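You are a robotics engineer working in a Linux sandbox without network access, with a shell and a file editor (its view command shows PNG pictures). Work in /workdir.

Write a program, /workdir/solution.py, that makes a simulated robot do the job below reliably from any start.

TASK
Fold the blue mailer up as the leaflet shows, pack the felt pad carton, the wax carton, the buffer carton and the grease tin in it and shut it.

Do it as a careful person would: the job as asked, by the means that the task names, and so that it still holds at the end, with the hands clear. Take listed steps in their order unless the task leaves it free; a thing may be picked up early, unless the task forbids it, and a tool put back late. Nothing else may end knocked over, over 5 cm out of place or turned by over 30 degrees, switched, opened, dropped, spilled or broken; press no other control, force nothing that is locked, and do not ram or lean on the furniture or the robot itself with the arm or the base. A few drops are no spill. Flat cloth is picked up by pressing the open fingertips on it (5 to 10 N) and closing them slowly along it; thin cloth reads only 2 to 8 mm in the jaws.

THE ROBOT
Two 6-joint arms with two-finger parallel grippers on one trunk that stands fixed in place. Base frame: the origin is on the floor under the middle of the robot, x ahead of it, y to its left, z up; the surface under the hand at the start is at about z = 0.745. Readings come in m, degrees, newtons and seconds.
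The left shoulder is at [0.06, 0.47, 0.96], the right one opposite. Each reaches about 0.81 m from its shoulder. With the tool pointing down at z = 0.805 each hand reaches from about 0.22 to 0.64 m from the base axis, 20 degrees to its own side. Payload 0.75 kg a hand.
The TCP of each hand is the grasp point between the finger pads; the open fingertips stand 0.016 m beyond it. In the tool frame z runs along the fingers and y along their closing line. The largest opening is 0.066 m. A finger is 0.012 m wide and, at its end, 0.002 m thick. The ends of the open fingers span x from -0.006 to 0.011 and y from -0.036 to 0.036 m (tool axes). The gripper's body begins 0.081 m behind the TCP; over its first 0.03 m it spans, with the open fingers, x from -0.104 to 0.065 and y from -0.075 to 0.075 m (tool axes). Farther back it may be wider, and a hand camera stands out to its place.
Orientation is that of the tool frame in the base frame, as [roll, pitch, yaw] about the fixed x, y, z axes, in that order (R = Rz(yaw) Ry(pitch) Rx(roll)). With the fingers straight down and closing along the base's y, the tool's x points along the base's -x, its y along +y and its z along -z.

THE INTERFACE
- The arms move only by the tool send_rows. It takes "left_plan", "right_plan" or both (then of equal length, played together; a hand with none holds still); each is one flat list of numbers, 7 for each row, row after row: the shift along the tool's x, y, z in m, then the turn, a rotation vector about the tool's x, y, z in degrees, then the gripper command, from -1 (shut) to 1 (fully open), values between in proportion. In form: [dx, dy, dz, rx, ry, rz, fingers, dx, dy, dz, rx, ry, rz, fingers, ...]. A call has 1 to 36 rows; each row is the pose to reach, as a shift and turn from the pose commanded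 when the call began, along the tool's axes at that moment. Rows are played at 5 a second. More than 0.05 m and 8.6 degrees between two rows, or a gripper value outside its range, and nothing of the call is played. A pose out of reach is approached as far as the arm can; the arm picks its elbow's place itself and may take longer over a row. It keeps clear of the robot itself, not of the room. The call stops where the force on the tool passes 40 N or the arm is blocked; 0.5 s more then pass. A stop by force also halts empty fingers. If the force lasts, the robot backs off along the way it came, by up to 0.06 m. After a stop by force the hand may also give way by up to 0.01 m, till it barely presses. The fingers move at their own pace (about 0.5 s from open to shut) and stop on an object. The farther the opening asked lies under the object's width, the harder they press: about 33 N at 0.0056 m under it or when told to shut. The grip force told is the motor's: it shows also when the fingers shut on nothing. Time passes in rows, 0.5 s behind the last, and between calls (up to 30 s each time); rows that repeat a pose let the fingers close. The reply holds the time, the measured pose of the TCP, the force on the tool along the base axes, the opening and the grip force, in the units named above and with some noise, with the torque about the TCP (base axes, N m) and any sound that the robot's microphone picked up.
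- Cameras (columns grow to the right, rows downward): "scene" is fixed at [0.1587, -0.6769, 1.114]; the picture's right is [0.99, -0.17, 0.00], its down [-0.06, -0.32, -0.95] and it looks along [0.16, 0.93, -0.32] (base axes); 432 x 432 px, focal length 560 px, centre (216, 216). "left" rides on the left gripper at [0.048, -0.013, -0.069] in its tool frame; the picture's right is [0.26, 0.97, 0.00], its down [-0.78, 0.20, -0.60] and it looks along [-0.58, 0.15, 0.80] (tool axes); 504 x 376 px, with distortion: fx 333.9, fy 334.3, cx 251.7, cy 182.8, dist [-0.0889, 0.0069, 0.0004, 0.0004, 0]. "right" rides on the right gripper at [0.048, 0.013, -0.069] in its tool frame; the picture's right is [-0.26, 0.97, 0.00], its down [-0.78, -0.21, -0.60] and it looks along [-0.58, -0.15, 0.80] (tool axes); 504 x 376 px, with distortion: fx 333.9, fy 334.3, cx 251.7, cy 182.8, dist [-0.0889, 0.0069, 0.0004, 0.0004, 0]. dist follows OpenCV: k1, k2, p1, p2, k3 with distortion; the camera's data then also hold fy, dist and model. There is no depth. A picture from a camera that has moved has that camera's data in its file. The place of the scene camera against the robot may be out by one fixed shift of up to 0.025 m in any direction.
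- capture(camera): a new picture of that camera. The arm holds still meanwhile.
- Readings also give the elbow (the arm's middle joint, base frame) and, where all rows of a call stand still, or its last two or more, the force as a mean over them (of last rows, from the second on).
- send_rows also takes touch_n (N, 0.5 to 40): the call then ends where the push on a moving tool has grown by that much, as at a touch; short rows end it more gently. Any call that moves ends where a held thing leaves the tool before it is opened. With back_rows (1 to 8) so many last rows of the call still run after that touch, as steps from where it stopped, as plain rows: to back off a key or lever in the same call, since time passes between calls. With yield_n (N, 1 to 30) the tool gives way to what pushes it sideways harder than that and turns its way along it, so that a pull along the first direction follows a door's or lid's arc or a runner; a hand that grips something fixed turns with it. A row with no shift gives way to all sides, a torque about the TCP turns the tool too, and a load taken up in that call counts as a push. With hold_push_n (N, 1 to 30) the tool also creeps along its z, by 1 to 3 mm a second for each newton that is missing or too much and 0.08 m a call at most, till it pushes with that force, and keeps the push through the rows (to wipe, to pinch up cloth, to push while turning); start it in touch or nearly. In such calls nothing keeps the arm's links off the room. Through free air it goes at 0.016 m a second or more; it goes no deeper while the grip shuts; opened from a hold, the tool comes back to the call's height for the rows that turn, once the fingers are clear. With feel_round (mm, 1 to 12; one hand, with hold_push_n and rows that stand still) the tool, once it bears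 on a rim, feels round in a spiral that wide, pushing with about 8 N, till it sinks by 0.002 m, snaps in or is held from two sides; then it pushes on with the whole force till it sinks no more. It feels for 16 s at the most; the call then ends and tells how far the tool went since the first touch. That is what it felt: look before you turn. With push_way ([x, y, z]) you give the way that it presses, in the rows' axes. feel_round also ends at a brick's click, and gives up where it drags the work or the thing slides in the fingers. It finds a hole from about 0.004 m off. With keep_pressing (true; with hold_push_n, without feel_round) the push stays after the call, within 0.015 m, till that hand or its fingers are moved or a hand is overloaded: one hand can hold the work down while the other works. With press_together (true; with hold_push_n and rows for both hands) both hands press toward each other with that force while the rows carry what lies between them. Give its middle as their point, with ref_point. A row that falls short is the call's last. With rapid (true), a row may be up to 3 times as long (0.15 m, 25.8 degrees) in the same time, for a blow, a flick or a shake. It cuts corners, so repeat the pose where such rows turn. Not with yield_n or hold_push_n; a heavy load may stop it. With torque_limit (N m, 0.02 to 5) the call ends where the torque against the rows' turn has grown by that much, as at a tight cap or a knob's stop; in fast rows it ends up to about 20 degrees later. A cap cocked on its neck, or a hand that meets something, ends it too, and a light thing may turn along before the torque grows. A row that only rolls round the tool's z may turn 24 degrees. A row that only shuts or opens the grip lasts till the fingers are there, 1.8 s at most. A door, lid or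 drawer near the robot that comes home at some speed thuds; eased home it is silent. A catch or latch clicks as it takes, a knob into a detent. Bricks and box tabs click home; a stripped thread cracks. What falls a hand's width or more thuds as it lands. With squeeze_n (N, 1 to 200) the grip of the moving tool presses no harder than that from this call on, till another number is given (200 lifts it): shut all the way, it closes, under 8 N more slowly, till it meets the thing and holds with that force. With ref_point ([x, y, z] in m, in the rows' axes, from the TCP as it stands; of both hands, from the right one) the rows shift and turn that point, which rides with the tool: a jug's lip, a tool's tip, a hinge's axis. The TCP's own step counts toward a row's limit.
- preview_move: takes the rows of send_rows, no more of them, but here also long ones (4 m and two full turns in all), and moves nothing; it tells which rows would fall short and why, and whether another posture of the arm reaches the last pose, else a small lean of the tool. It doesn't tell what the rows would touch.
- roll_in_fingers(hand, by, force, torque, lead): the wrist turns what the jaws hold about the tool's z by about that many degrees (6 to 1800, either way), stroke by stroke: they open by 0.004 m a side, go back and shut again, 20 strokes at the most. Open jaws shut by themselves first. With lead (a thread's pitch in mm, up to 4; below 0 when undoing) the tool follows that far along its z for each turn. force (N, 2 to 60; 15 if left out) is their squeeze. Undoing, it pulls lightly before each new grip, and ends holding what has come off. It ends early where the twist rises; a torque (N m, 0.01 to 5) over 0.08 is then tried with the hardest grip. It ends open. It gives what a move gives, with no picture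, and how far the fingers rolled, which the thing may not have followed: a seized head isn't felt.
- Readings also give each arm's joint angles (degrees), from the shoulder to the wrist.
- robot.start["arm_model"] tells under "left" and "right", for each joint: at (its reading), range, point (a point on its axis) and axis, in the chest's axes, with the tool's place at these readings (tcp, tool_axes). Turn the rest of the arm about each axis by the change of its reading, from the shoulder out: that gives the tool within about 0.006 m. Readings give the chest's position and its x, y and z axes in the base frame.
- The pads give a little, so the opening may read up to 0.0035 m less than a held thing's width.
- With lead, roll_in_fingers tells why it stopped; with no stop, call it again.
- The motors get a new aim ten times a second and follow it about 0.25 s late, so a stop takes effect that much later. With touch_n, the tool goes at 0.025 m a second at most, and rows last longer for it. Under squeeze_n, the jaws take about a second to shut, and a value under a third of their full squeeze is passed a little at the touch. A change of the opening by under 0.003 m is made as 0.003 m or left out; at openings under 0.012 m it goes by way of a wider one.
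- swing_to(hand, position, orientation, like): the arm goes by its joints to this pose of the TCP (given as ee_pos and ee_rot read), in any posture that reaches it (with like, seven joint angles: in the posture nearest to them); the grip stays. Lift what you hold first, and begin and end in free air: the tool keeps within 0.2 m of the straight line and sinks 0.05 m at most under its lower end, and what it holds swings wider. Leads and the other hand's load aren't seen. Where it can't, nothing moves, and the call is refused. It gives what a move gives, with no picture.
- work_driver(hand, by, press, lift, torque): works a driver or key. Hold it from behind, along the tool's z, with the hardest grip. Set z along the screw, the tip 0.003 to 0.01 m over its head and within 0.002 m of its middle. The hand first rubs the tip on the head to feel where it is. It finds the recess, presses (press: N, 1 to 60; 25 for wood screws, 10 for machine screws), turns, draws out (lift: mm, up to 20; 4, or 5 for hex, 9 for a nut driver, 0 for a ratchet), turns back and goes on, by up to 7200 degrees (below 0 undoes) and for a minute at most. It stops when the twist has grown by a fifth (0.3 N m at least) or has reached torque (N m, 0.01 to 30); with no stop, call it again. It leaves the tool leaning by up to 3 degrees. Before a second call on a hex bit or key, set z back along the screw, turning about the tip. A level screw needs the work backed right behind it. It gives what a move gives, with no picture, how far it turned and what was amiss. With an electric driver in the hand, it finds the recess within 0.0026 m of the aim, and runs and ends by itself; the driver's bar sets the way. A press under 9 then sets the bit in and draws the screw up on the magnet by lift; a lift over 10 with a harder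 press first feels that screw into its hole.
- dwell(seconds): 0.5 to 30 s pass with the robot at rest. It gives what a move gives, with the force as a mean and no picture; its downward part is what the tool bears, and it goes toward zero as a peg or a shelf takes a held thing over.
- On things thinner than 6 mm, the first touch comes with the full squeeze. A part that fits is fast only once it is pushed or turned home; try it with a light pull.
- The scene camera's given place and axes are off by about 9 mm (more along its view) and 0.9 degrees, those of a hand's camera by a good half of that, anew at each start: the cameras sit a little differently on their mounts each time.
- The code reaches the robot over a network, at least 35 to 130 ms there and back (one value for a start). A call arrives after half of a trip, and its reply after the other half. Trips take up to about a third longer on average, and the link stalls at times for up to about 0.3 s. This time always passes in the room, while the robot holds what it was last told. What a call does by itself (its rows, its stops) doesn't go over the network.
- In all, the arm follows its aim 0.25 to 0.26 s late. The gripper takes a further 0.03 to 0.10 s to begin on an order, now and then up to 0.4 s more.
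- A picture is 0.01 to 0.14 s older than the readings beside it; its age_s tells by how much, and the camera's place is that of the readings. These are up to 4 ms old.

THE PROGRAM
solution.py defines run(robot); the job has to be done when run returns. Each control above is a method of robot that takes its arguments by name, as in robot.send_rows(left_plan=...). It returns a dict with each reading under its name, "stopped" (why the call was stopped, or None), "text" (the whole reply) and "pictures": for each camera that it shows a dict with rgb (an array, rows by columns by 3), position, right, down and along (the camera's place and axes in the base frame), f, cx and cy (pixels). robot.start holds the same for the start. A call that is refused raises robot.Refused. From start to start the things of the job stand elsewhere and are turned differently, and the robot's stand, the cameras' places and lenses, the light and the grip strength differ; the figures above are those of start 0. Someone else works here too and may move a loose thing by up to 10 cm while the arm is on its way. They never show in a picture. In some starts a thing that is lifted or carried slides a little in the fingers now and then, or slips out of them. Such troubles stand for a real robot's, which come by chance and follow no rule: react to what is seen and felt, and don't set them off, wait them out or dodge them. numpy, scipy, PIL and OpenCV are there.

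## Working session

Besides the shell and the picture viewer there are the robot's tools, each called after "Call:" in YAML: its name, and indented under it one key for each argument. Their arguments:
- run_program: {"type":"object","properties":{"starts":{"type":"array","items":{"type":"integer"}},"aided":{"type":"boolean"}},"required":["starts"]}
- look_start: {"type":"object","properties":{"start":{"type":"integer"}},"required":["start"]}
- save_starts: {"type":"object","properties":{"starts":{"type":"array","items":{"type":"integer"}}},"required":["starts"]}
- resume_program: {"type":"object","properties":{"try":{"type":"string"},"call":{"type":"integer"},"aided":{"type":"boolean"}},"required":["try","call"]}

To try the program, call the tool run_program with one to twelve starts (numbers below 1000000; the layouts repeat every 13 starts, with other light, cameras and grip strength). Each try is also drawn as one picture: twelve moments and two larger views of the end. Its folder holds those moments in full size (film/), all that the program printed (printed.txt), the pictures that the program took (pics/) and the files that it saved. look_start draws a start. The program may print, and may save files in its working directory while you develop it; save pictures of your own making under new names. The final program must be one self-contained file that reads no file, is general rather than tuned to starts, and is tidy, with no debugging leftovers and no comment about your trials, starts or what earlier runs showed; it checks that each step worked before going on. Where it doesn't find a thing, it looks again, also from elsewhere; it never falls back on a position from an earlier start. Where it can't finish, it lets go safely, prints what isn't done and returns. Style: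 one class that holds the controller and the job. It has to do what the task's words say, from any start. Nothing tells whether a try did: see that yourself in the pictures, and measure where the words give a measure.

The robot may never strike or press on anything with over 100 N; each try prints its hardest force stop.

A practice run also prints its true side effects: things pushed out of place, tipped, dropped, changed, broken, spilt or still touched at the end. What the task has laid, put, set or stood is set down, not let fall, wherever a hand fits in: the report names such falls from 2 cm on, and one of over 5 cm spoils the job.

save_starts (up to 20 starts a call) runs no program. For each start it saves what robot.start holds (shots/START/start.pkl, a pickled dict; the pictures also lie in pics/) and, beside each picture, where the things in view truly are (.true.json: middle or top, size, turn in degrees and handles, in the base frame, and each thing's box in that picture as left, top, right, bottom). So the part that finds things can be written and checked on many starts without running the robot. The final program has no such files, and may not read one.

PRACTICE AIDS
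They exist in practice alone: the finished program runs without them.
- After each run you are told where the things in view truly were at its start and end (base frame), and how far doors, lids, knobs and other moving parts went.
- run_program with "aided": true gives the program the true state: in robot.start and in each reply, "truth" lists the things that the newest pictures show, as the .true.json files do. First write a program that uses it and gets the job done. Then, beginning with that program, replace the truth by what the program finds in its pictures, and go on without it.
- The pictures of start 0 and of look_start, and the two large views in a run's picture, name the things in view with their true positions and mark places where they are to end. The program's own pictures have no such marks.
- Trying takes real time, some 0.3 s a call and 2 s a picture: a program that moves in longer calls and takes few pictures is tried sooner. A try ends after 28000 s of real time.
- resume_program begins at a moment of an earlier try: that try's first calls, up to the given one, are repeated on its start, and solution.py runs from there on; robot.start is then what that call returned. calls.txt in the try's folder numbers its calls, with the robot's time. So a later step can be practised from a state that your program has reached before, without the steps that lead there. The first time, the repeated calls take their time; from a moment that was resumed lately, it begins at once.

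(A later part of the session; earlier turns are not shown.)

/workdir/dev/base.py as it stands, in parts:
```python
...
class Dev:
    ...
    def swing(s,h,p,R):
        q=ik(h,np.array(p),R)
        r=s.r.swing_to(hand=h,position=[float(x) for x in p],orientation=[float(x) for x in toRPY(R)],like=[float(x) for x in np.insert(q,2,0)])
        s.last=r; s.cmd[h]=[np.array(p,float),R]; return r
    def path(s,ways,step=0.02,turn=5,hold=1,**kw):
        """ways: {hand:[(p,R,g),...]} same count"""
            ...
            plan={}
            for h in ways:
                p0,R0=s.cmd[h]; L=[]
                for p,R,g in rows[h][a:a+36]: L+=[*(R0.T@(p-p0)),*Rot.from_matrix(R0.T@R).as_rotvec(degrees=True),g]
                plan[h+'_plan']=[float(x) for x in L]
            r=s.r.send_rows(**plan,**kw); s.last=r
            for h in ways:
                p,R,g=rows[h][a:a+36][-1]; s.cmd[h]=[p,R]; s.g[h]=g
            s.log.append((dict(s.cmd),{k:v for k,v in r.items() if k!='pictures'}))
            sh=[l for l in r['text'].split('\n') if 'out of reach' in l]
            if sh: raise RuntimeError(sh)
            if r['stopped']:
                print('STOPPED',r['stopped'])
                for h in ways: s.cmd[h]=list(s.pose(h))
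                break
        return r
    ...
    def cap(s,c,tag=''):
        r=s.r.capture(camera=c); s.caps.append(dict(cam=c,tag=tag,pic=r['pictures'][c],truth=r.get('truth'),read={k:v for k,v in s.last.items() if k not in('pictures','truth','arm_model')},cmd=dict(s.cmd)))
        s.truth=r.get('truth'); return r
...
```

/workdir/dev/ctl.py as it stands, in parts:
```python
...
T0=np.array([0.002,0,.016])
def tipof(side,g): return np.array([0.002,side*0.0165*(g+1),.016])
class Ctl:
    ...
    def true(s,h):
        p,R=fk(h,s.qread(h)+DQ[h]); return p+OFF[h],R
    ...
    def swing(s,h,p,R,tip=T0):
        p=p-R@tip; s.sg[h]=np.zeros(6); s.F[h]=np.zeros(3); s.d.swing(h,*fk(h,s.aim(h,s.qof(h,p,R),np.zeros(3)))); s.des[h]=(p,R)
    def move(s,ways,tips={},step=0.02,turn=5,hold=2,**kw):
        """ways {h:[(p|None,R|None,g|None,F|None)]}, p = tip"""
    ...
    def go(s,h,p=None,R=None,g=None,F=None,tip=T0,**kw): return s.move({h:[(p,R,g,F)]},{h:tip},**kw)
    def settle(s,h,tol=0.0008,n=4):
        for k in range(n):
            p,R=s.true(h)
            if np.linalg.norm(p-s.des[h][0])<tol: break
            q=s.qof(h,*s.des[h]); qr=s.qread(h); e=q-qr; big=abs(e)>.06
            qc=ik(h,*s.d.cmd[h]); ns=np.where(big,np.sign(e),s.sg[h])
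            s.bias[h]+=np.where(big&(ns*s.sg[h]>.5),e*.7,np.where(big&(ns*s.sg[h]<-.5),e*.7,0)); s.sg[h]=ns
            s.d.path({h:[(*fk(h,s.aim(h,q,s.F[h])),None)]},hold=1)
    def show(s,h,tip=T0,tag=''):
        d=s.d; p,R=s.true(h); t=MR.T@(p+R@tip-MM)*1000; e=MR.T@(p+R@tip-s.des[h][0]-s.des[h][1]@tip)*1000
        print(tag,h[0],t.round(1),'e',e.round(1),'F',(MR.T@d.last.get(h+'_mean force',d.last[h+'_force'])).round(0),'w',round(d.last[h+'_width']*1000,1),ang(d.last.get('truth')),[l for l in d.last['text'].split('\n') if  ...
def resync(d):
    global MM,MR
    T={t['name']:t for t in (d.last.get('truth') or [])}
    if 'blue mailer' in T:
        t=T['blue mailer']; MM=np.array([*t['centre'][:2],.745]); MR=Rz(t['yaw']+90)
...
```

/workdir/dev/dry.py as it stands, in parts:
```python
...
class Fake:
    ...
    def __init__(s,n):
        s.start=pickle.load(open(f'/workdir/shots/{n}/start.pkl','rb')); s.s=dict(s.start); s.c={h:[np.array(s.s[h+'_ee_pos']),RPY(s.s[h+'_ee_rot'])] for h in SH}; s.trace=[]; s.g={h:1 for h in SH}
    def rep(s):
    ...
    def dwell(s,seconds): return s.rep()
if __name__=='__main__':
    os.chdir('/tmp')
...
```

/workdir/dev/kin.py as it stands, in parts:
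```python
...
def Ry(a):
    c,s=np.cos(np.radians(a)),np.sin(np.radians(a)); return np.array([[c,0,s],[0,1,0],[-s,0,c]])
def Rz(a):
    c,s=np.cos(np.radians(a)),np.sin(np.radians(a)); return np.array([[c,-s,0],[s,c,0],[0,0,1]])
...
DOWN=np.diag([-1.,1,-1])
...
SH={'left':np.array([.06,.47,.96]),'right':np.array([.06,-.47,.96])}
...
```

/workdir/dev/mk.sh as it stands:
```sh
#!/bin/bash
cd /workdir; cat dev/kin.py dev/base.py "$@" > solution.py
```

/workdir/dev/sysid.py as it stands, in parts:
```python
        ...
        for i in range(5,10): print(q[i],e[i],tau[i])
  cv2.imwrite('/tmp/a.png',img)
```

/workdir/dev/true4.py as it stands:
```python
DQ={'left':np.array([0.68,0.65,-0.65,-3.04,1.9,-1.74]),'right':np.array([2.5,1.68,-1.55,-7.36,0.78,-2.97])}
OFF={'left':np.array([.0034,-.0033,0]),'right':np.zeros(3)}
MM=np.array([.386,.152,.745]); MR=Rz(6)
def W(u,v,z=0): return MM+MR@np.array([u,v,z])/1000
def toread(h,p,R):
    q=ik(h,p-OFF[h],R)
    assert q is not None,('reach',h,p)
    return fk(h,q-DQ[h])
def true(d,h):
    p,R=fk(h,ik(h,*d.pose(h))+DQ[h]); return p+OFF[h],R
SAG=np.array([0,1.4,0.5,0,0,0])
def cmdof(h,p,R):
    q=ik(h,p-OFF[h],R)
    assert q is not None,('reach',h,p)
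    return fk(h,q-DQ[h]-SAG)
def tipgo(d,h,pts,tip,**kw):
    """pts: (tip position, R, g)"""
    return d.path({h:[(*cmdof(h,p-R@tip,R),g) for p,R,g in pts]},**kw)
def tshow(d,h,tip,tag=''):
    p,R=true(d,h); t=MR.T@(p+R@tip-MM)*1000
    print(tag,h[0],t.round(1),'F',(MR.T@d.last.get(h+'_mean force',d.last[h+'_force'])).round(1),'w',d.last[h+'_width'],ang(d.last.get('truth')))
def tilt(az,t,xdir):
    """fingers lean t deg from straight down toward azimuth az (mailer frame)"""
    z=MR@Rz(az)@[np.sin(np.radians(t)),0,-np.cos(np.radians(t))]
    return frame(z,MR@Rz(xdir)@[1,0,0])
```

```bash
cd /workdir; cat > dev/e8.py <<'E'
def exp(d):
    np.set_printoptions(suppress=True)
    c=Ctl(d)
    Rr=tilt(75,42,-15)
    c.swing('left',W(-60,200,200),DOWN)
    c.swing('right',W(35,-60,120),Rr)
    def hold():
        c.go('right',W(35,-60,20),g=-1); c.go('right',W(35,-60,2),F=[0,0,-12],step=.004); c.show('right')
    hold()
    h='left'; Rt=lambda t: tilt(0,t,-90); Rl=Rt(25); T=tipof(np.sign(-Rl[2,1]),1); V=40
    c.swing(h,W(-135,V,100),Rl,T); d.cap('scene')
    c.go(h,W(-135,V,10),tip=T); c.settle(h)
    c.go(h,W(-135,V,1),tip=T,step=.003); c.settle(h); c.show(h,T)
    def arc(a,r): return W(-61.5-r*np.cos(np.radians(a)),V,1.5+r*np.sin(np.radians(a)))
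    c.go(h,arc(0,61),step=.002,tip=T); c.show(h,T)
    c.move({h:[(arc(a,61),) for a in range(5,46,5)]},{h:T},step=.003); c.show(h,T,45)
    c.go(h,arc(45,85),step=.01,tip=T); c.show(h,T,'off')
    c.move({h:[(W(-135,V,40),),(W(-135,V,8),),(arc(8,55),Rt(35))]},{h:T})
    tl=lambda a: Rt(np.interp(a,[10,60,110],[35,35,0]))
    for A in (60,90,120,150,165,175):
        a0=10 if A<100 else 40
        c.move({h:[(arc(a,55),tl(a)) for a in list(range(a0,A,10))+[A]]},{h:T},step=.01); c.show(h,T,A)
        c.move({h:[(arc(a,55),tl(a)) for a in range(A-5,14,-10)]},{h:T},step=.01); c.show(h,T,'back')
    c.move({h:[(arc(40,90),),(W(-100,V,110),),(W(-40,V,110),Rt(0),-1),(W(-40,V,55),)]},{h:T0}); c.show(h)
    c.go('right',W(35,-60,60),F=[0,0,0]); c.show('right')
    for u in (-65,-75,-85,-95):
        c.go(h,W(u,V,45),step=.005); c.show(h,tag=u)
    c.go(h,W(-40,V,55)); c.show(h); resync(d); hold()
    c.move({h:[(arc(a,50),) for a in range(100,49,-10)]},{h:T0},step=.01); c.show(h,tag='rev')
    c.go(h,arc(110,55)); c.show(h)
    c.move({h:[(arc(a,50),) for a in range(100,4,-10)]},{h:T0},step=.01); c.show(h,tag='rev')
    c.move({h:[(arc(a,50),) for a in range(10,111,10)]},{h:T0},step=.01); c.show(h,tag='back')
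    c.go('right',W(35,-60,100),F=[0,0,0]); c.swing('right',np.array([.25,-.3,.95]),DOWN)
    c.go(h,W(0,0,100),g=1); c.go(h,W(0,0,10)); c.go(h,W(0,0,3),F=[0,0,-12],step=.003); c.show(h)
    c.go(h,W(0,100,3),step=.008); c.show(h)
    c.go(h,W(0,100,3),tilt(0,0,-70),turn=3); c.show(h)
    c.go(h,W(0,100,130),F=[0,0,0]); c.show(h)
    d.cap('scene')
    B=np.array([.405,-.249,.754])+Rz(11)@[.05,0,0]
    c.swing('right',B+Rz(11)@[0,.12,.08],DOWN); c.go('right',B+Rz(11)@[0,.12,.01],g=-1); c.go('right',B+Rz(11)@[0,.12,0],F=[0,0,-10],step=.003)
    c.go('right',B+Rz(11)@[-.015,.12,0],step=.003);  c.show('right'); c.go('right',B+Rz(11)@[-.015,.12,.1],F=[0,0,0])
    d.cap('scene')
E
dev/mk.sh dev/true4.py dev/ctl.py dev/e8.py; python3 dev/dry.py 4 | tail -5
```

```text
Traceback (most recent call last):
  File "/workdir/dev/dry.py", line 21, in <module>
    with contextlib.redirect_stdout(io.StringIO()): runpy.run_path('/workdir/solution.py')['run'](Fake(int(sys.argv[1])))
                                                    ~~~~~~~~~~~~~~~~~~~~~~~~~~~~~~~~~~~~~~~~~~~~~^^^^^^^^^^^^^^^^^^^^^^^^
  File "/workdir/solution.py", line 99, in run
    try: exp(d)
         ~~~^^^
  File "/workdir/solution.py", line 223, in exp
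    c.move({h:[(arc(a,55),tl(a)) for a in list(range(a0,A,10))+[A]]},{h:T},step=.01); c.show(h,T,A)
    ~~~~~~^^^^^^^^^^^^^^^^^^^^^^^^^^^^^^^^^^^^^^^^^^^^^^^^^^^^^^^^^^^^^^^^^^^^^^^^^^
  File "/workdir/solution.py", line 168, in move
    a=k/m; Rk=R0@Rot.from_rotvec(rv*a).as_matrix(); pk=p0+(p-p0)*a-Rk@tips.get(h,T0); q=s.qof(h,pk,Rk)
                                                                                        ~~~~~^^^^^^^^^
  File "/workdir/solution.py", line 150, in qof
    assert np.all((q>LIM[:,0])&(q<LIM[:,1])),('limit',h,q)
           ~~~~~~^^^^^^^^^^^^^^^^^^^^^^^^^^^
AssertionError: ('limit', 'left', array([  57.3803228 ,   15.92512491,  121.94466364,  -38.11175365,
         36.9183659 , -176.75153058]))
```

```bash
cd /workdir; sed -i 's/Rt=lambda t: tilt(0,t,-90)/Rt=lambda t: tilt(0,t,90)/; s/V=40/V=55/; s/tilt(0,0,-70)/tilt(0,0,110)/' dev/e8.py; dev/mk.sh dev/true4.py dev/ctl.py dev/e8.py; python3 dev/dry.py 4 | tail -3
```

```text
dry ok
```

Call:
run_program:
  starts: [4]
  aided: true

```text
start 4: the program crashed; ended at 12 s after 7 calls; force stops 0; side effects: spares box is still touched; picture: runs/012_start4/film.png
truly, at the start (base frame, m): blue mailer middle [0.386, 0.152, 0.746], turned -84.0 degrees; felt pad carton middle [0.424, -0.345, 0.763], turned -169.0 degrees; blue mailer inside top [0.389, 0.152, 0.748], turned -84.0 degrees; wax carton middle [0.411, -0.278, 0.763], turned -169.0 degrees; buffer carton middle [0.398, -0.213, 0.763], turned -169.0 degrees; grease tin middle [0.343, -0.153, 0.763], turned -169.0 degrees; blue mailer front wall middle [0.292, 0.143, 0.746], turned to 0.0 degrees (shut 90.0, open 0.0); blue mailer right front ear middle [0.306, 0.016, 0.746], turned to -0.0 degrees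 (shut 90.0, open 0.0); blue mailer right outer wall middle [0.399, 0.017, 0.746], turned to 0.0 degrees (shut 90.0, open 0.0); blue mailer right wall top middle [0.402, -0.019, 0.746], turned to 0.0 degrees (shut 90.0, open 0.0); blue mailer back wall middle [0.479, 0.161, 0.746], turned to -0.0 degrees (shut 90.0, open 0.0); spares board middle [0.405, -0.249, 0.749], turned -169.0 degrees; blue mailer right back ear middle [0.49, 0.034, 0.746], turned to 0.0 degrees (shut 90.0, open 0.0); blue mailer left front ear middle [0.281, 0.27, 0.746], turned to -0.0 degrees (shut 90.0, open 0.0); blue mailer right inner wall middle [0.406, -0.054, 0.746], turned to 0.0 degrees (shut 90.0, open 0.0); blue mailer left outer wall middle [0.372, 0.287, 0.746], turned to 0.0 degrees (shut 90.0, open 0.0)
truly, at the end (base frame, m): blue mailer middle [0.386, 0.153, 0.746], turned -84.0 degrees; felt pad carton middle [0.424, -0.345, 0.763], turned -169.0 degrees; blue mailer inside top [0.39, 0.153, 0.748], turned -84.0 degrees; wax carton middle [0.411, -0.278, 0.763], turned -169.0 degrees; buffer carton middle [0.398, -0.213, 0.763], turned -169.0 degrees; grease tin middle [0.343, -0.153, 0.763], turned -169.0 degrees; blue mailer right outer wall middle [0.399, 0.018, 0.747], turned to 0.0 degrees (shut 90.0, open 0.0); blue mailer front wall middle [0.293, 0.144, 0.747], turned to 0.0 degrees (shut 90.0, open 0.0); blue mailer right back ear middle [0.491, 0.035, 0.747], turned to 0.0 degrees (shut 90.0, open 0.0); blue mailer left front ear middle [0.281, 0.271, 0.747], turned to 0.0 degrees (shut 90.0, open 0.0); blue mailer back wall middle [0.48, 0.162, 0.747], turned to 0.0 degrees (shut 90.0, open 0.0); blue mailer right wall top middle [0.403, -0.018, 0.747], turned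 to -0.0 degrees (shut 90.0, open 0.0); blue mailer right front ear middle [0.306, 0.017, 0.747], turned to 0.0 degrees (shut 90.0, open 0.0); blue mailer right inner wall middle [0.406, -0.053, 0.747], turned to -0.0 degrees (shut 90.0, open 0.0); blue mailer left outer wall middle [0.373, 0.288, 0.747], turned to 0.0 degrees (shut 90.0, open 0.0); blue mailer right lid wing middle [0.584, 0.056, 0.747], turned to 0.0 degrees (shut 90.0, open 0.0)
truly, parts that move: blue mailer front wall turns from 90 (shut) to 0 (open) degrees: 0 at the start, 0 to 0 on the way, 0 at the end; blue mailer right front ear turns from 90 (shut) to 0 (open) degrees: -0 at the start, -0 to -0 on the way, 0 at the end; blue mailer right outer wall turns from 90 (shut) to 0 (open) degrees: 0 at the start, 0 to 0 on the way, 0 at the end; blue mailer right wall top turns from 90 (shut) to 0 (open) degrees: 0 at the start, 0 to 0 on the way, -0 at the end; blue mailer back wall turns from 90 (shut) to 0 (open) degrees: -0 at the start, -0 to -0 on the way, 0 at the end; blue mailer right back ear turns from 90 (shut) to 0 (open) degrees: 0 at the start, 0 to 0 on the way, 0 at the end; blue mailer left front ear turns from 90 (shut) to 0 (open) degrees: -0 at the start, -0 to -0 on the way, 0 at the end; blue mailer right inner wall turns from 90 (shut) to 0 (open) degrees: 0 at the start, 0 to 0 on the way, -0 at the end
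 r [ 32.4 -62.6  -0.2] e [-2.6 -2.6 -2.2] F [-6. -6. 16.] w 0.0  M[0.386, 0.153, 0.746] -84 t0 
Traceback (most recent call last):
  File "solution.py", line 99, in run
    try: exp(d)
         ~~~^^^
  File "solution.py", line 213, in exp
    c.go(h,W(-135,V,10),tip=T); c.settle(h)
    ~~~~^^^^^^^^^^^^^^^^^^^^^^
  File "solution.py", line 174, in go
    def go(s,h,p=None,R=None,g=None,F=None,tip=T0,**kw): return s.move({h:[(p,R,g,F)]},{h:tip},**kw)
                                                                ~~~~~~^^^^^^^^^^^^^^^^^^^^^^^^^^^^^^
  File "solution.py", line 173, in move
    return d.path(rows,step=0.049,turn=8.5,hold=hold,**kw)
           ~~~~~~^^^^^^^^^^^^^^^^^^^^^^^^^^^^^^^^^^^^^^^^^
  File "solution.py", line 73, in path
    if sh: raise RuntimeError(sh)
           ^^^^^^^^^^^^^^^^^^^^^^
RuntimeError: ["left hand out of reach, approached as far as the arm can: row 5 (row 5: the arm would meet the robot's body; short by 0.016 m and 0.0 degrees)"]
```

```bash
cd /workdir; cut -c1-150 runs/012_start4/printed.txt | head -24
```

```text
 r [ 32.4 -62.6  -0.2] e [-2.6 -2.6 -2.2] F [-6. -6. 16.] w 0.0  M[0.386, 0.153, 0.746] -84 t0 
Traceback (most recent call last):
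  File "solution.py", line 99, in run
    try: exp(d)
         ~~~^^^
  File "solution.py", line 213, in exp
    c.go(h,W(-135,V,10),tip=T); c.settle(h)
    ~~~~^^^^^^^^^^^^^^^^^^^^^^
  File "solution.py", line 174, in go
    def go(s,h,p=None,R=None,g=None,F=None,tip=T0,**kw): return s.move({h:[(p,R,g,F)]},{h:tip},**kw)
                                                                ~~~~~~^^^^^^^^^^^^^^^^^^^^^^^^^^^^^^
  File "solution.py", line 173, in move
    return d.path(rows,step=0.049,turn=8.5,hold=hold,**kw)
           ~~~~~~^^^^^^^^^^^^^^^^^^^^^^^^^^^^^^^^^^^^^^^^^
  File "solution.py", line 73, in path
    if sh: raise RuntimeError(sh)
           ^^^^^^^^^^^^^^^^^^^^^^
RuntimeError: ["left hand out of reach, approached as far as the arm can: row 5 (row 5: the arm would meet the robot's body; short by 0.016 m and 0.0 
```

```bash
cd /workdir; cat > dev/e9.py <<'E'
def prev(d,h,poses,g=-1):
    p0,R0=d.cmd[h]; L=[]
    for p,R in poses: L+=[*(R0.T@(p-p0)),*Rot.from_matrix(R0.T@R).as_rotvec(degrees=True),g]
    return d.r.preview_move(**{h+'_plan':[float(x) for x in L]})['text']
def exp(d):
    out=[]
    d.swing('right',np.array([.3,-.4,.95]),DOWN)
    for y in (0.0,.15,.3,.45):
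        for name,R in (('x-',DOWN),('x+',Rz(180)@DOWN),('y',Rz(-90)@DOWN),('t45',Ry(-45)@Rz(-90)@DOWN),('t45x',Ry(-45)@DOWN)):
            if name=='x+' and y!=.3: continue
            if name=='x+': R=Rz(-170)@DOWN
            for z in (.76,.80,.84):
                if y!=.3 and z!=.76: continue
                x0=.42 if name[0]=='t' else .28
                try:
                    d.swing('left',np.array([.36,y+.05,.95]),R)
                    P=[(np.array([x0,y,z]),R)]+[(np.array([x0-.006*k,y,z]),R) for k in range(1,36)]
                    out.append((y,name,z,x0,prev(d,'left',P)))
                except Exception as e: out.append((y,name,z,x0,str(e)))
    pickle.dump(out,open('prev.pkl','wb'))
E
dev/mk.sh dev/e9.py
```

```text
(no output)
```

Call:
run_program:
  starts: [4]
  aided: true

```text
start 4: the program ran to its end; ended at 42 s after 55 calls; force stops 0; side effects: none; picture: runs/013_start4/film.png
truly, at the start (base frame, m): blue mailer middle [0.386, 0.152, 0.746], turned -84.0 degrees; felt pad carton middle [0.424, -0.345, 0.763], turned -169.0 degrees; blue mailer inside top [0.389, 0.152, 0.748], turned -84.0 degrees; wax carton middle [0.411, -0.278, 0.763], turned -169.0 degrees; buffer carton middle [0.398, -0.213, 0.763], turned -169.0 degrees; grease tin middle [0.343, -0.153, 0.763], turned -169.0 degrees; blue mailer front wall middle [0.292, 0.143, 0.746], turned to 0.0 degrees (shut 90.0, open 0.0); blue mailer right front ear middle [0.306, 0.016, 0.746], turned to -0.0 degrees (shut 90.0, open 0.0); blue mailer right outer wall middle [0.399, 0.017, 0.746], turned to 0.0 degrees (shut 90.0, open 0.0); blue mailer right wall top middle [0.402, -0.019, 0.746], turned to 0.0 degrees (shut 90.0, open 0.0); blue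 mailer back wall middle [0.479, 0.161, 0.746], turned to -0.0 degrees (shut 90.0, open 0.0); spares board middle [0.405, -0.249, 0.749], turned -169.0 degrees; blue mailer right back ear middle [0.49, 0.034, 0.746], turned to 0.0 degrees (shut 90.0, open 0.0); blue mailer left front ear middle [0.281, 0.27, 0.746], turned to -0.0 degrees (shut 90.0, open 0.0); blue mailer right inner wall middle [0.406, -0.054, 0.746], turned to 0.0 degrees (shut 90.0, open 0.0); blue mailer left outer wall middle [0.372, 0.287, 0.746], turned to 0.0 degrees (shut 90.0, open 0.0)
truly, at the end (base frame, m): blue mailer middle [0.386, 0.152, 0.746], turned -84.0 degrees; felt pad carton middle [0.424, -0.345, 0.763], turned -169.0 degrees; blue mailer inside top [0.389, 0.152, 0.748], turned -84.0 degrees; wax carton middle [0.411, -0.278, 0.763], turned -169.0 degrees; buffer carton middle [0.398, -0.213, 0.763], turned -169.0 degrees; grease tin middle [0.343, -0.153, 0.763], turned -169.0 degrees; blue mailer left inner wall middle [0.365, 0.358, 0.746], turned to 0.0 degrees (shut 90.0, open 0.0); blue mailer left wall top middle [0.369, 0.323, 0.746], turned to 0.0 degrees (shut 90.0, open 0.0); spares board middle [0.405, -0.249, 0.749], turned -169.0 degrees; blue mailer left outer wall middle [0.372, 0.287, 0.746], turned to 0.0 degrees (shut 90.0, open 0.0); blue mailer left back ear middle [0.465, 0.288, 0.746], turned to 0.0 degrees (shut 90.0, open 0.0); blue mailer left front ear middle [0.281, 0.27, 0.746], turned to -0.0 degrees (shut 90.0, open 0.0); blue mailer left lid wing middle [0.561, 0.286, 0.746], turned to 0.0 degrees (shut 90.0, open 0.0); blue mailer back wall middle [0.479, 0.161, 0.746], turned to -0.0 degrees (shut 90.0, open 0.0); blue mailer front wall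 middle [0.292, 0.143, 0.746], turned to 0.0 degrees (shut 90.0, open 0.0); blue mailer right inner wall middle [0.406, -0.054, 0.746], turned to 0.0 degrees (shut 90.0, open 0.0)
truly, parts that move: blue mailer front wall turns from 90 (shut) to 0 (open) degrees: 0 at the start, 0 to 0 on the way, 0 at the end; blue mailer right front ear turns from 90 (shut) to 0 (open) degrees: -0 at the start, -0 to -0 on the way, -0 at the end; blue mailer right outer wall turns from 90 (shut) to 0 (open) degrees: 0 at the start, 0 to 0 on the way, 0 at the end; blue mailer right wall top turns from 90 (shut) to 0 (open) degrees: 0 at the start, 0 to 0 on the way, 0 at the end; blue mailer back wall turns from 90 (shut) to 0 (open) degrees: -0 at the start, -0 to -0 on the way, -0 at the end; blue mailer right back ear turns from 90 (shut) to 0 (open) degrees: 0 at the start, 0 to 0 on the way, 0 at the end; blue mailer left front ear turns from 90 (shut) to 0 (open) degrees: -0 at the start, -0 to -0 on the way, -0 at the end; blue mailer right inner wall turns from 90 (shut) to 0 (open) degrees: 0 at the start, 0 to 0 on the way, 0 at the end
```

```bash
cd /workdir; python3 - <<'E'
import pickle,re
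o=pickle.load(open('runs/013_start4/prev.pkl','rb'))
print(o[0][4][:700])
for y,n,z,x0,t in o:
    m=re.search(r'rows? (\d+)',t); print(y,n,z,round(x0-.006*(int(m.group(1))-1),3) if m else None, re.findall(r'\(row \d+: ([^;]*);',t)[:1])
E
```

```text
left hand would fall short: row 9, 10, 11, 12, 13, 14, 15, 16, 17, 18, 19, 20, 21, 22, 23, 24, 25, 26, 27, 28, 29, 30, 31, 32, 33, 34, 35, 36 (row 9: the arm would meet the robot's body; short by 0.005 m and 0.0 degrees; no clear posture reaches the last pose from here)
0.0 x- 0.76 0.232 ["the arm would meet the robot's body"]
0.0 y 0.76 0.244 ["the arm would meet the robot's body"]
0.0 t45 0.76 0.3 ["the arm would meet the robot's body"]
0.0 t45x 0.76 0.3 ["the arm would meet the robot's body"]
0.15 x- 0.76 0.232 ["the arm would meet the robot's body"]
0.15 y 0.76 0.244 ["the arm would meet the robot's body"]
0.15 t45 0.76 0.306 ["the arm would meet the robot's body"]
0.15 t45x 0.76 0.306 ["the arm would meet the robot's body"]
0.3 x- 0.76 0.232 ["the arm would meet the robot's body"]
0.3 x- 0.8 0.19 ["the arm would meet the robot's body"]
0.3 x- 0.84 0.184 ["the arm would meet the robot's body"]
0.3 x+ 0.76 0.208 ["the arm would meet the robot's body"]
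0.3 x+ 0.8 0.202 ["the arm would meet the robot's body"]
0.3 x+ 0.84 0.184 ["the arm would meet the robot's body"]
0.3 y 0.76 0.244 ["the arm would meet the robot's body"]
0.3 y 0.8 0.232 ["the arm would meet the robot's body"]
0.3 y 0.84 0.208 ["the arm would meet the robot's body"]
0.3 t45 0.76 0.294 ["the arm would meet the robot's body"]
0.3 t45 0.8 0.294 ["the arm would meet the robot's body"]
0.3 t45 0.84 0.252 ["the arm would meet the robot's body"]
0.3 t45x 0.76 0.3 ['joint 6 at its end (1 is at the shoulder)']
0.3 t45x 0.8 0.276 ["the arm would meet the robot's body"]
0.3 t45x 0.84 None []
0.45 x- 0.76 0.232 ["the arm would meet the robot's body"]
0.45 y 0.76 0.244 ["the arm would meet the robot's body"]
0.45 t45 0.76 0.42 ['joint 6 at its end (1 is at the shoulder)']
0.45 t45x 0.76 0.42 ["the arm can't take that pose from this posture"]
```

```bash
cd /workdir; cat > dev/lay.py <<'E'
import json,glob,numpy as np,cv2,sys
sys.path.insert(0,'/workdir/dev')
from kin import *
HALF=[(-126.3,9.9),(-126.5,98.9),(-124.6,100),(-122.4,132.2),(-108.7,157.3),(-67,157.3),(-63,155.3),(-63,168),(-59.1,168),(-55.9,239.2),(55.9,239.2),(59,168),(62.9,168),(63.1,155.3),(67.1,157.3),(108.6,157.2),(122.4,132),(124.2,100.2),(129.2,92.7),(133.3,105.7),(142,119.1),(157.6,133.3),(180.1,147.8),(219.9,147.7),(239.5,92),(246,91),(247.3,87.1),(285.3,87),(295.2,83.7),(302.4,75.4),(304.5,65)]
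OUT=np.array(HALF+[(u,-v) for u,v in HALF[::-1]])/1000
def things(n):
    T={}
    for f in glob.glob(f'/workdir/shots/{n}/pics/*.true.json'):
        for t in json.load(open(f))['things']: T[t['name']]=t
    return T
if __name__=='__main__':
    import pickle
    ims=[]
    for n in range(13):
        T=things(n); S=300; im=np.full((330,300,3),255,np.uint8)
        st=pickle.load(open(f'/workdir/shots/{n}/start.pkl','rb')); p=st['pictures']['scene']
        xs=np.arange(300)/S; ys=.65-np.arange(330)/S
        X,Y=np.meshgrid(xs,ys); P=np.stack([X,Y,0*X+.745],-1)-p['position']
        z=P@p['along']; uu=p['cx']+p['f']*(P@p['right'])/z; vv=p['cy']+p['f']*(P@p['down'])/z
        uu[z<.05]=-1
        im=cv2.remap(p['rgb'][...,::-1].copy(),uu.astype('f'),vv.astype('f'),cv2.INTER_LINEAR,borderValue=(255,255,255))
        px=lambda q:np.int32(np.c_[np.array(q)[:,0]*S,(.65-np.array(q)[:,1])*S])
        m=T['blue mailer']; cv2.polylines(im,[px(OUT@Rz(m['yaw']+90)[:2,:2].T+m['centre'][:2])],True,(255,0,0))
        o=f"{n} M {m['centre'][:2]} {m['yaw']+90:.0f}"
        for k in ('spares board','felt pad carton','wax carton','buffer carton','grease tin'):
            if k not in T: o+=' ?'; continue
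            t=T[k]; c=np.array([[1,1],[1,-1],[-1,-1],[-1,1]])*t['size'][:2]/2
            cv2.polylines(im,[px(c@Rz(t['yaw'])[:2,:2].T+t['centre'][:2])],True,(0,0,255)); o+=f" {k[:3]} {t['centre'][:2]}"+(f" {(t['yaw']+90)%180-90:.0f}" if k[0]=='s' else '')
        for h in SH: cv2.circle(im,tuple(px([SH[h][:2]])[0].tolist()),int(.6*S),(0,160,0))
        cv2.line(im,(int(.17*S),0),(int(.17*S),330),(0,0,0)); cv2.putText(im,str(n),(5,20),0,.7,(0,0,255),2)
        print(o); ims.append(im)
    ims+=[ims[0]*0]*2
    cv2.imwrite('/tmp/a.png',np.vstack([np.hstack(ims[i:i+5]) for i in (0,5,10)]))
E
python3 dev/lay.py
```

```text
0 M [0.284, 0.305] -6 spa [0.364, -0.129] -20 fel [0.331, -0.221] wax [0.354, -0.157] buf [0.376, -0.095] gre [0.361, -0.015]
1 M [0.404, 0.181] 15 spa [0.6, -0.284] 64 fel [0.688, -0.327] wax [0.627, -0.297] buf [0.568, -0.268] gre [0.487, -0.275]
2 M [0.316, 0.228] 18 spa [0.39, -0.213] 0 fel [0.39, -0.311] wax [0.39, -0.243] buf [0.39, -0.177] gre [0.348, -0.107]
3 M [0.377, 0.241] -11 spa [0.389, -0.183] 40 fel [0.452, -0.258] wax [0.408, -0.206] buf [0.366, -0.156] gre [0.288, -0.129]
4 M [0.386, 0.152] 6 spa [0.405, -0.249] 11 fel [0.424, -0.345] wax [0.411, -0.278] buf [0.398, -0.213] gre [0.343, -0.153]
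5 M [0.372, 0.346] -5 ? fel [0.607, -0.103] wax [0.543, -0.127] buf [0.481, -0.151] gre [0.431, -0.215]
6 M [0.36, 0.341] 26 spa [0.453, -0.015] 79 fel [0.549, -0.035] wax [0.483, -0.021] buf [0.418, -0.008] gre [0.341, -0.036]
7 M [0.34, 0.239] 5 spa [0.445, -0.186] 33 fel [0.499, -0.268] wax [0.462, -0.211] buf [0.425, -0.156] gre [0.352, -0.12]
8 M [0.322, 0.092] 15 spa [0.439, -0.308] -23 fel [0.477, -0.218] wax [0.45, -0.281] buf [0.425, -0.341] gre [0.436, -0.422]
9 M [0.261, 0.257] -12 spa [0.371, -0.098] 78 fel [0.467, -0.118] wax [0.4, -0.104] buf [0.336, -0.09] gre [0.259, -0.117]
10 M [0.286, 0.108] 21 spa [0.479, -0.256] 71 fel [0.572, -0.287] wax [0.507, -0.266] buf [0.444, -0.245] gre [0.365, -0.262]
11 M [0.374, 0.177] 18 spa [0.433, -0.143] 88 fel [0.335, -0.14] wax [0.403, -0.142] buf [0.469, -0.145] gre [0.54, -0.105]
12 M [0.431, 0.313] 19 ? fel [0.464, -0.048] wax [0.513, -0.095] buf [0.56, -0.141] gre [0.64, -0.159]
```

View /tmp/a.png

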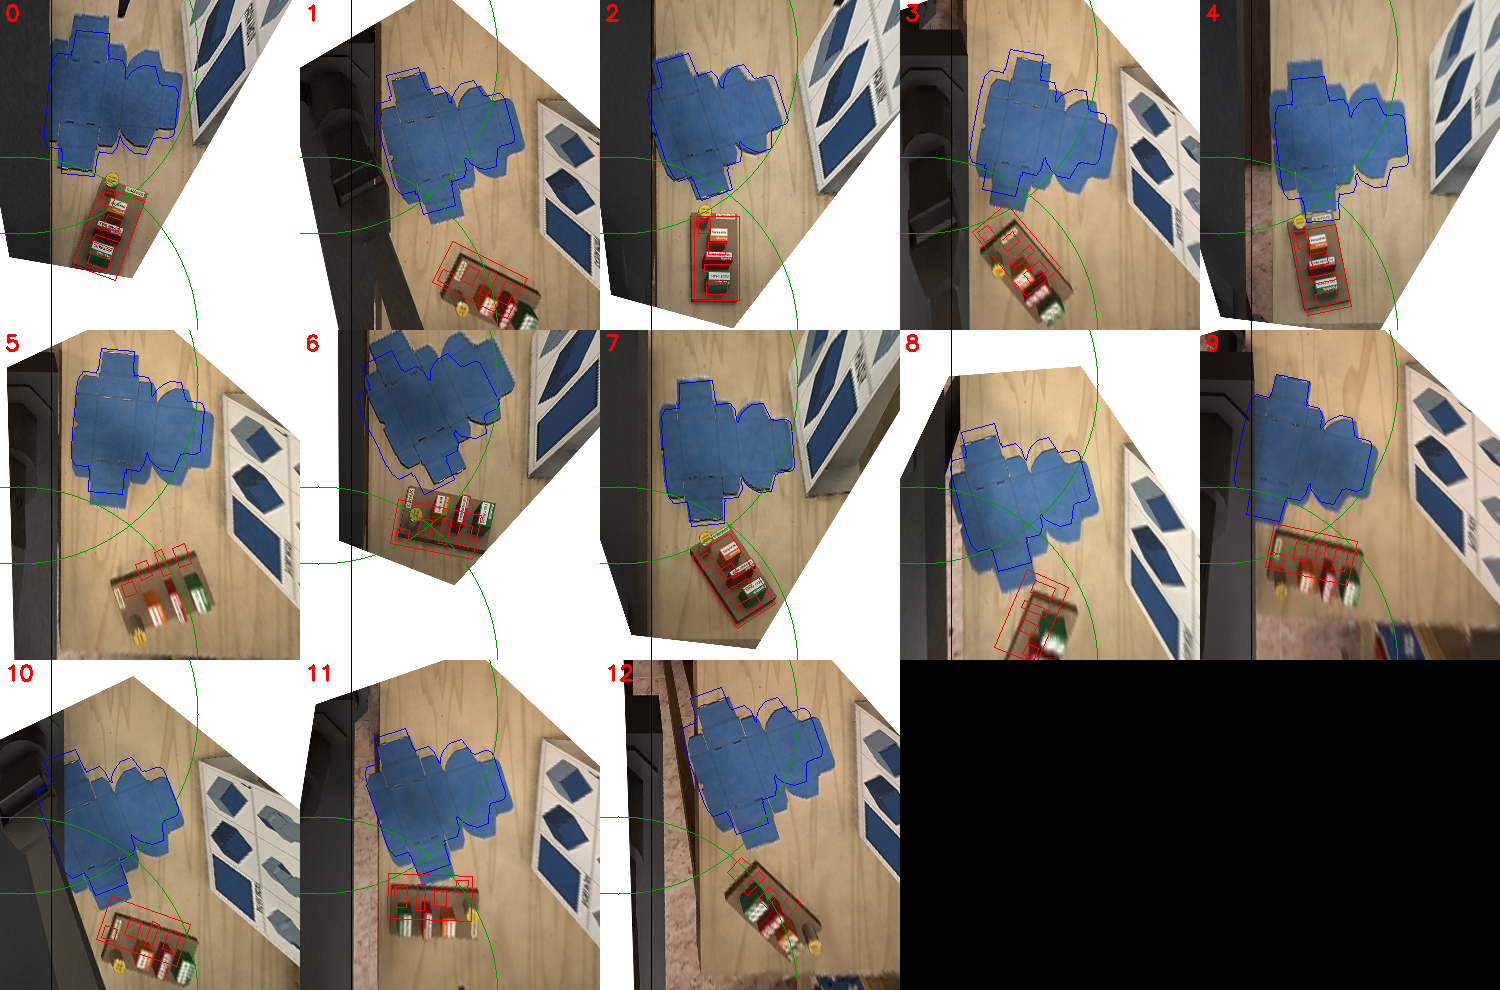

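```bash
cd /workdir; python3 - <<'E'
s=open('dev/e8.py').read()
s=s.replace("""    c.swing('left',W(-60,200,200),DOWN)
""","""    h='left'; c.swing('right',np.array([.25,-.3,.95]),DOWN); c.swing(h,W(60,0,100),tilt(0,0,180)); d.cap('scene')
    c.go(h,W(60,0,10),g=1); c.go(h,W(60,0,3),F=[0,0,-12],step=.003); c.go(h,W(110,0,3),step=.008); c.show(h); c.go(h,W(110,0,100),F=[0,0,0]); resync(d)
    c.swing('left',W(-60,200,200),DOWN)
""")
s=s.replace("V=55","V=55; import sys")
open('dev/e8.py','w').write(s)
s=open('dev/dry.py').read()
open('dev/dry.py','w').write(s)
E
dev/mk.sh dev/true4.py dev/ctl.py dev/e8.py; python3 dev/dry.py 4 | tail -3
```

```text
dry ok
```

Call:
run_program:
  starts: [4]
  aided: true

```text
start 4: the program ran to its end; ended at 144 s after 64 calls; force stops 0; side effects: none; picture: runs/014_start4/film.png
truly, at the start (base frame, m): blue mailer middle [0.386, 0.152, 0.746], turned -84.0 degrees; felt pad carton middle [0.424, -0.345, 0.763], turned -169.0 degrees; blue mailer inside top [0.389, 0.152, 0.748], turned -84.0 degrees; wax carton middle [0.411, -0.278, 0.763], turned -169.0 degrees; buffer carton middle [0.398, -0.213, 0.763], turned -169.0 degrees; grease tin middle [0.343, -0.153, 0.763], turned -169.0 degrees; blue mailer front wall middle [0.292, 0.143, 0.746], turned to 0.0 degrees (shut 90.0, open 0.0); blue mailer right front ear middle [0.306, 0.016, 0.746], turned to -0.0 degrees (shut 90.0, open 0.0); blue mailer right outer wall middle [0.399, 0.017, 0.746], turned to 0.0 degrees (shut 90.0, open 0.0); blue mailer right wall top middle [0.402, -0.019, 0.746], turned to 0.0 degrees (shut 90.0, open 0.0); blue mailer back wall middle [0.479, 0.161, 0.746], turned to -0.0 degrees (shut 90.0, open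 0.0); spares board middle [0.405, -0.249, 0.749], turned -169.0 degrees; blue mailer right back ear middle [0.49, 0.034, 0.746], turned to 0.0 degrees (shut 90.0, open 0.0); blue mailer left front ear middle [0.281, 0.27, 0.746], turned to -0.0 degrees (shut 90.0, open 0.0); blue mailer right inner wall middle [0.406, -0.054, 0.746], turned to 0.0 degrees (shut 90.0, open 0.0); blue mailer left outer wall middle [0.372, 0.287, 0.746], turned to 0.0 degrees (shut 90.0, open 0.0)
truly, at the end (base frame, m): blue mailer middle [0.412, 0.22, 0.746], turned -90.0 degrees; felt pad carton middle [0.423, -0.345, 0.763], turned -169.0 degrees; blue mailer inside top [0.416, 0.22, 0.748], turned -90.0 degrees; wax carton middle [0.41, -0.278, 0.763], turned -169.0 degrees; buffer carton middle [0.397, -0.214, 0.763], turned -169.0 degrees; grease tin middle [0.342, -0.153, 0.763], turned -169.0 degrees; blue mailer back wall middle [0.506, 0.219, 0.746], turned to -0.0 degrees (shut 90.0, open 0.0); spares board middle [0.404, -0.249, 0.749], turned -169.0 degrees; blue mailer front wall middle [0.318, 0.22, 0.747], turned to 0.1 degrees (shut 90.0, open 0.0); blue mailer right inner wall middle [0.41, 0.013, 0.747], turned to -0.0 degrees (shut 90.0, open 0.0); blue mailer left outer wall middle [0.412, 0.356, 0.747], turned to 0.0 degrees (shut 90.0, open 0.0); blue mailer left back ear middle [0.505, 0.347, 0.747], turned to 0.0 degrees (shut 90.0, open 0.0); blue mailer left front ear middle [0.32, 0.348, 0.747], turned to 0.0 degrees (shut 90.0, open 0.0); blue mailer left wall top middle [0.412, 0.392, 0.747], turned to -0.0 degrees (shut 90.0, open 0.0); blue mailer right wall top middle [0.411, 0.048, 0.747], turned to -0.0 degrees (shut 90.0, open 0.0); blue mailer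 right outer wall middle [0.411, 0.084, 0.747], turned to 0.0 degrees (shut 90.0, open 0.0)
truly, parts that move: blue mailer front wall turns from 90 (shut) to 0 (open) degrees: 0 at the start, 0 to 0.1 on the way, 0.1 at the end; blue mailer right front ear turns from 90 (shut) to 0 (open) degrees: -0 at the start, -0 to -0 on the way, -0 at the end; blue mailer right outer wall turns from 90 (shut) to 0 (open) degrees: 0 at the start, 0 to 0 on the way, 0 at the end; blue mailer right wall top turns from 90 (shut) to 0 (open) degrees: 0 at the start, 0 to 0 on the way, -0 at the end; blue mailer back wall turns from 90 (shut) to 0 (open) degrees: -0 at the start, -0 to -0 on the way, -0 at the end; blue mailer right back ear turns from 90 (shut) to 0 (open) degrees: 0 at the start, 0 to 0 on the way, 0 at the end; blue mailer left front ear turns from 90 (shut) to 0 (open) degrees: -0 at the start, -0 to -0 on the way, 0 at the end; blue mailer right inner wall turns from 90 (shut) to 0 (open) degrees: 0 at the start, 0 to 0 on the way, -0 at the end
0  M[0.423, 0.148, 0.746] -85 t0 
120 l [-32.9  54.3  49.1] e [ 1.1 -0.7 -0.1] F [-7.  6.  1.] w 66.0  M[0.423, 0.148, 0.746] -85 t0 
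back l [-115.2   54.4   15.6] e [-0.6 -0.6 -0.1] F [ 1. -1.  3.] w 66.0  M[0.423, 0.148, 0.746] -85 t0 
150 l [-12.7  54.5  29.3] e [ 1.2 -0.5  0.3] F [-7.  6.  2.] w 66.0  M[0.423, 0.148, 0.746] -85 t0 
back l [-114.7   54.    16.3] e [-0.  -1.   0.5] F [ 1. -1.  3.] w 66.0  M[0.423, 0.149, 0.746] -85 t0 
165 l [-7.2 53.2 16.3] e [ 1.2 -1.8  0.6] F [-7.  6.  2.] w 66.0  M[0.423, 0.149, 0.746] -85 t0 
back l [-114.2   52.5   20.7] e [-1.  -2.5  0.4] F [ 1. -1.  4.] w 66.0  M[0.423, 0.149, 0.746] -85 t0 
175 l [-5.5 53.7  7.2] e [ 1.2 -1.3  0.9] F [-7.  6.  3.] w 66.0  M[0.423, 0.149, 0.746] -85 t0 
back l [-112.7   52.4   21. ] e [ 0.4 -2.6  0.7] F [ 1. -2.  3.] w 66.0  M[0.423, 0.149, 0.746] -85 t0 
 l [-38.   54.5  54.9] e [ 2.  -0.5 -0.1] F [ 1. -1.  3.] w 0.0  M[0.423, 0.149, 0.746] -85 t0 
 r [ 33.6 -65.   46. ] e [ -1.4  -5.  -14. ] F [ 5.  3. -5.] w 0.0  M[0.421, 0.145, 0.747] -85 t0 
-65 l [-64.   55.3  43.6] e [ 1.   0.3 -1.4] F [ 7. -6. -4.] w 0.0  M[0.421, 0.145, 0.747] -85 t0 
-75 l [-73.8  55.3  43.4] e [ 1.2  0.3 -1.6] F [ 6. -6. -4.] w 0.0  M[0.421, 0.145, 0.747] -85 t0 
-85 l [-84.1  54.6  44. ] e [ 0.9 -0.4 -1. ] F [ 7. -6. -4.] w 0.0  M[0.421, 0.145, 0.747] -85 t0 
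-95 l [-94.1  54.5  43.6] e [ 0.9 -0.5 -1.4] F [ 6. -6. -4.] w 0.0  M[0.421, 0.145, 0.747] -85 t0 
 l [-40.4  54.6  54.5] e [-0.4 -0.4 -0.5] F [-6.  6.  2.] w 0.0  M[0.421, 0.145, 0.747] -85 t0 
 r [ 32.  -61.1  -0.5] e [-3.  -1.1 -2.5] F [-9. -8. 16.] w 0.0  M[0.423, 0.147, 0.746] -85 t0 
rev l [-93.1  54.6  37.6] e [ 0.5 -0.4 -2.2] F [ 6. -6. -4.] w 0.0  M[0.423, 0.147, 0.746] -85 t0 
 l [-41.1  56.3  53.2] e [ 1.6  1.3 -0. ] F [-6.  6.  1.] w 0.0  M[0.423, 0.147, 0.746] -85 t0 
rev l [-109.6   53.8   10.3] e [ 1.1 -1.2  0.1] F [ 1. -1.  3.] w 0.0  M[0.423, 0.147, 0.746] -85 t0 
back l [-44.8  55.3  48.5] e [-0.4  0.3 -0. ] F [-6.  6.  2.] w 0.0  M[0.423, 0.148, 0.746] -85 t0 
 l [-2.   0.6  1.7] e [-2.   0.6 -1.3] F [ 1.  1. 15.] w 65.5  M[0.42, 0.144, 0.746] -86 t0 
 l [-4.2 93.   1.8] e [-4.2 -7.  -1.2] F [ 4. -9.  6.] w 65.8  M[0.411, 0.22, 0.746] -91 t0 
 l [ -4.5 101.9   1.8] e [-4.5  1.9 -1.2] F [-2.  2.  9.] w 65.9  M[0.412, 0.22, 0.746] -90 t0 
 l [  0.3  99.7 127.6] e [ 0.3 -0.3 -2.4] F [-0.  0. -5.] w 65.7  M[0.412, 0.22, 0.746] -90 t0 
 r [ -25.3 -274.2    4.4] e [ 2.7 -6.1 -4.6] F [10.  5.  3.] w 0.0  M[0.412, 0.22, 0.746] -90 t0
```

```bash
cd /workdir; cut -c1-130 runs/014_start4/printed.txt | head -24
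```

```text
 l [96.4 -8.7  1.6] e [-13.6  -8.7  -1.4] F [-12.   6.  15.] w 65.8  M[0.422, 0.145, 0.747] -85 t0 
 r [ 33.  -63.6  -0.7] e [-2.  -3.6 -2.7] F [-10.  -9.  16.] w 0.0  M[0.422, 0.147, 0.746] -85 t0 
 l [-135.5   54.6    0.7] e [-0.5 -0.4 -0.3] F [-4.  7.  7.] w 66.0  M[0.423, 0.148, 0.746] -85 t0 
 l [-124.5   53.7    0.8] e [-2.  -1.3 -0.7] F [-5.  7.  4.] w 66.0  M[0.423, 0.148, 0.746] -85 t0 
45 l [-104.9   54.2   43.7] e [-0.3 -0.8 -0.9] F [-1.  1. -6.] w 66.0  M[0.423, 0.148, 0.746] -85 t0 
off l [-121.1   53.9   61.8] e [ 0.5 -1.1  0.2] F [ 4. -6. -5.] w 66.0  M[0.423, 0.148, 0.746] -85 t0 
60 l [-89.7  54.3  47.6] e [-0.7 -0.7 -1.5] F [-0.  1. -6.] w 66.0  M[0.423, 0.148, 0.746] -85 t0 
back l [-114.9   53.    14.9] e [-0.3 -2.  -0.8] F [ 1. -1.  3.] w 66.0  M[0.423, 0.148, 0.746] -85 t0 
90 l [-61.7  53.6  56.3] e [-0.2 -1.4 -0.2] F [-6.  6.  1.] w 66.0  M[0.423, 0.148, 0.746] -85 t0 
back l [-116.    55.7   15.1] e [-1.4  0.7 -0.6] F [ 1. -1.  3.] w 66.0  M[0.423, 0.148, 0.746] -85 t0 
120 l [-32.9  54.3  49.1] e [ 1.1 -0.7 -0.1] F [-7.  6.  1.] w 66.0  M[0.423, 0.148, 0.746] -85 t0 
back l [-115.2   54.4   15.6] e [-0.6 -0.6 -0.1] F [ 1. -1.  3.] w 66.0  M[0.423, 0.148, 0.746] -85 t0 
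150 l [-12.7  54.5  29.3] e [ 1.2 -0.5  0.3] F [-7.  6.  2.] w 66.0  M[0.423, 0.148, 0.746] -85 t0 
back l [-114.7   54.    16.3] e [-0.  -1.   0.5] F [ 1. -1.  3.] w 66.0  M[0.423, 0.149, 0.746] -85 t0 
165 l [-7.2 53.2 16.3] e [ 1.2 -1.8  0.6] F [-7.  6.  2.] w 66.0  M[0.423, 0.149, 0.746] -85 t0 
back l [-114.2   52.5   20.7] e [-1.  -2.5  0.4] F [ 1. -1.  4.] w 66.0  M[0.423, 0.149, 0.746] -85 t0 
175 l [-5.5 53.7  7.2] e [ 1.2 -1.3  0.9] F [-7.  6.  3.] w 66.0  M[0.423, 0.149, 0.746] -85 t0 
back l [-112.7   52.4   21. ] e [ 0.4 -2.6  0.7] F [ 1. -2.  3.] w 66.0  M[0.423, 0.149, 0.746] -85 t0 
 l [-38.   54.5  54.9] e [ 2.  -0.5 -0.1] F [ 1. -1.  3.] w 0.0  M[0.423, 0.149, 0.746] -85 t0 
 r [ 33.6 -65.   46. ] e [ -1.4  -5.  -14. ] F [ 5.  3. -5.] w 0.0  M[0.421, 0.145, 0.747] -85 t0 
-65 l [-64.   55.3  43.6] e [ 1.   0.3 -1.4] F [ 7. -6. -4.] w 0.0  M[0.421, 0.145, 0.747] -85 t0 
-75 l [-73.8  55.3  43.4] e [ 1.2  0.3 -1.6] F [ 6. -6. -4.] w 0.0  M[0.421, 0.145, 0.747] -85 t0 
-85 l [-84.1  54.6  44. ] e [ 0.9 -0.4 -1. ] F [ 7. -6. -4.] w 0.0  M[0.421, 0.145, 0.747] -85 t0 
-95 l [-94.1  54.5  43.6] e [ 0.9 -0.5 -1.4] F [ 6. -6. -4.] w 0.0  M[0.421, 0.145, 0.747] -85 t0 
```

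```bash
cd /workdir; python3 - <<'E'
import sys; sys.path.insert(0,'dev')
from lay import *
from collections import defaultdict
D=defaultdict(list); P=defaultdict(list)
for n in range(13):
    T=things(n); m=T['blue mailer']; R=Rz(m['yaw']+90)[:2,:2]
    for k,t in T.items():
        if 'pivot' in t:
            D[k].append(R.T@(np.array(t['centre'][:2])-m['centre'][:2])*1000); P[k].append(R.T@(np.array(t['pivot'][:2])-m['centre'][:2])*1000)
for k in sorted(D): print(k[12:],len(D[k]),np.mean(D[k],0).round(1),np.std(D[k],0).round(1),np.mean(P[k],0).round(1))
E
```

```text
back wall 13 [94.1 -0. ] [0.3 0.6] [61.6  0.1]
front wall 12 [-93.8   0.1] [0.4 0.4] [-61.4   0.1]
left back ear 3 [ 92.4 127.8] [0.5 0.8] [ 94.5 100.3]
left front ear 7 [-92.7 127.5] [0.7 0.5] [-94.7  99.6]
left lid wing 1 [186.9 116.4] [0. 0.] [184.8  92.4]
left outer wall 8 [ -0.2 136. ] [0.6 0.4] [-1.000e-01  1.035e+02]
lid 5 [186.6  -0.3] [0.3 0.7] [126.3  -0.2]
right back ear 11 [  92.5 -127.6] [0.8 0.7] [ 94.6 -99.8]
right front ear 12 [ -92.7 -127.3] [0.8 0.4] [-94.7 -99.9]
right inner wall 13 [ 2.000e-01 -2.071e+02] [1.2 0.3] [ 1.000e-01 -1.749e+02]
right lid wing 7 [ 187.1 -116.2] [0.8 0.9] [184.9 -92.2]
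right outer wall 13 [ 1.000e-01 -1.359e+02] [0.8 0.4] [  -0.  -103.3]
right wall top 12 [ 1.000e-01 -1.717e+02] [1.1 0.3] [  -0.  -168.3]
tuck flap 1 [276.    0.4] [0. 0.] [2.463e+02 2.000e-01]
```

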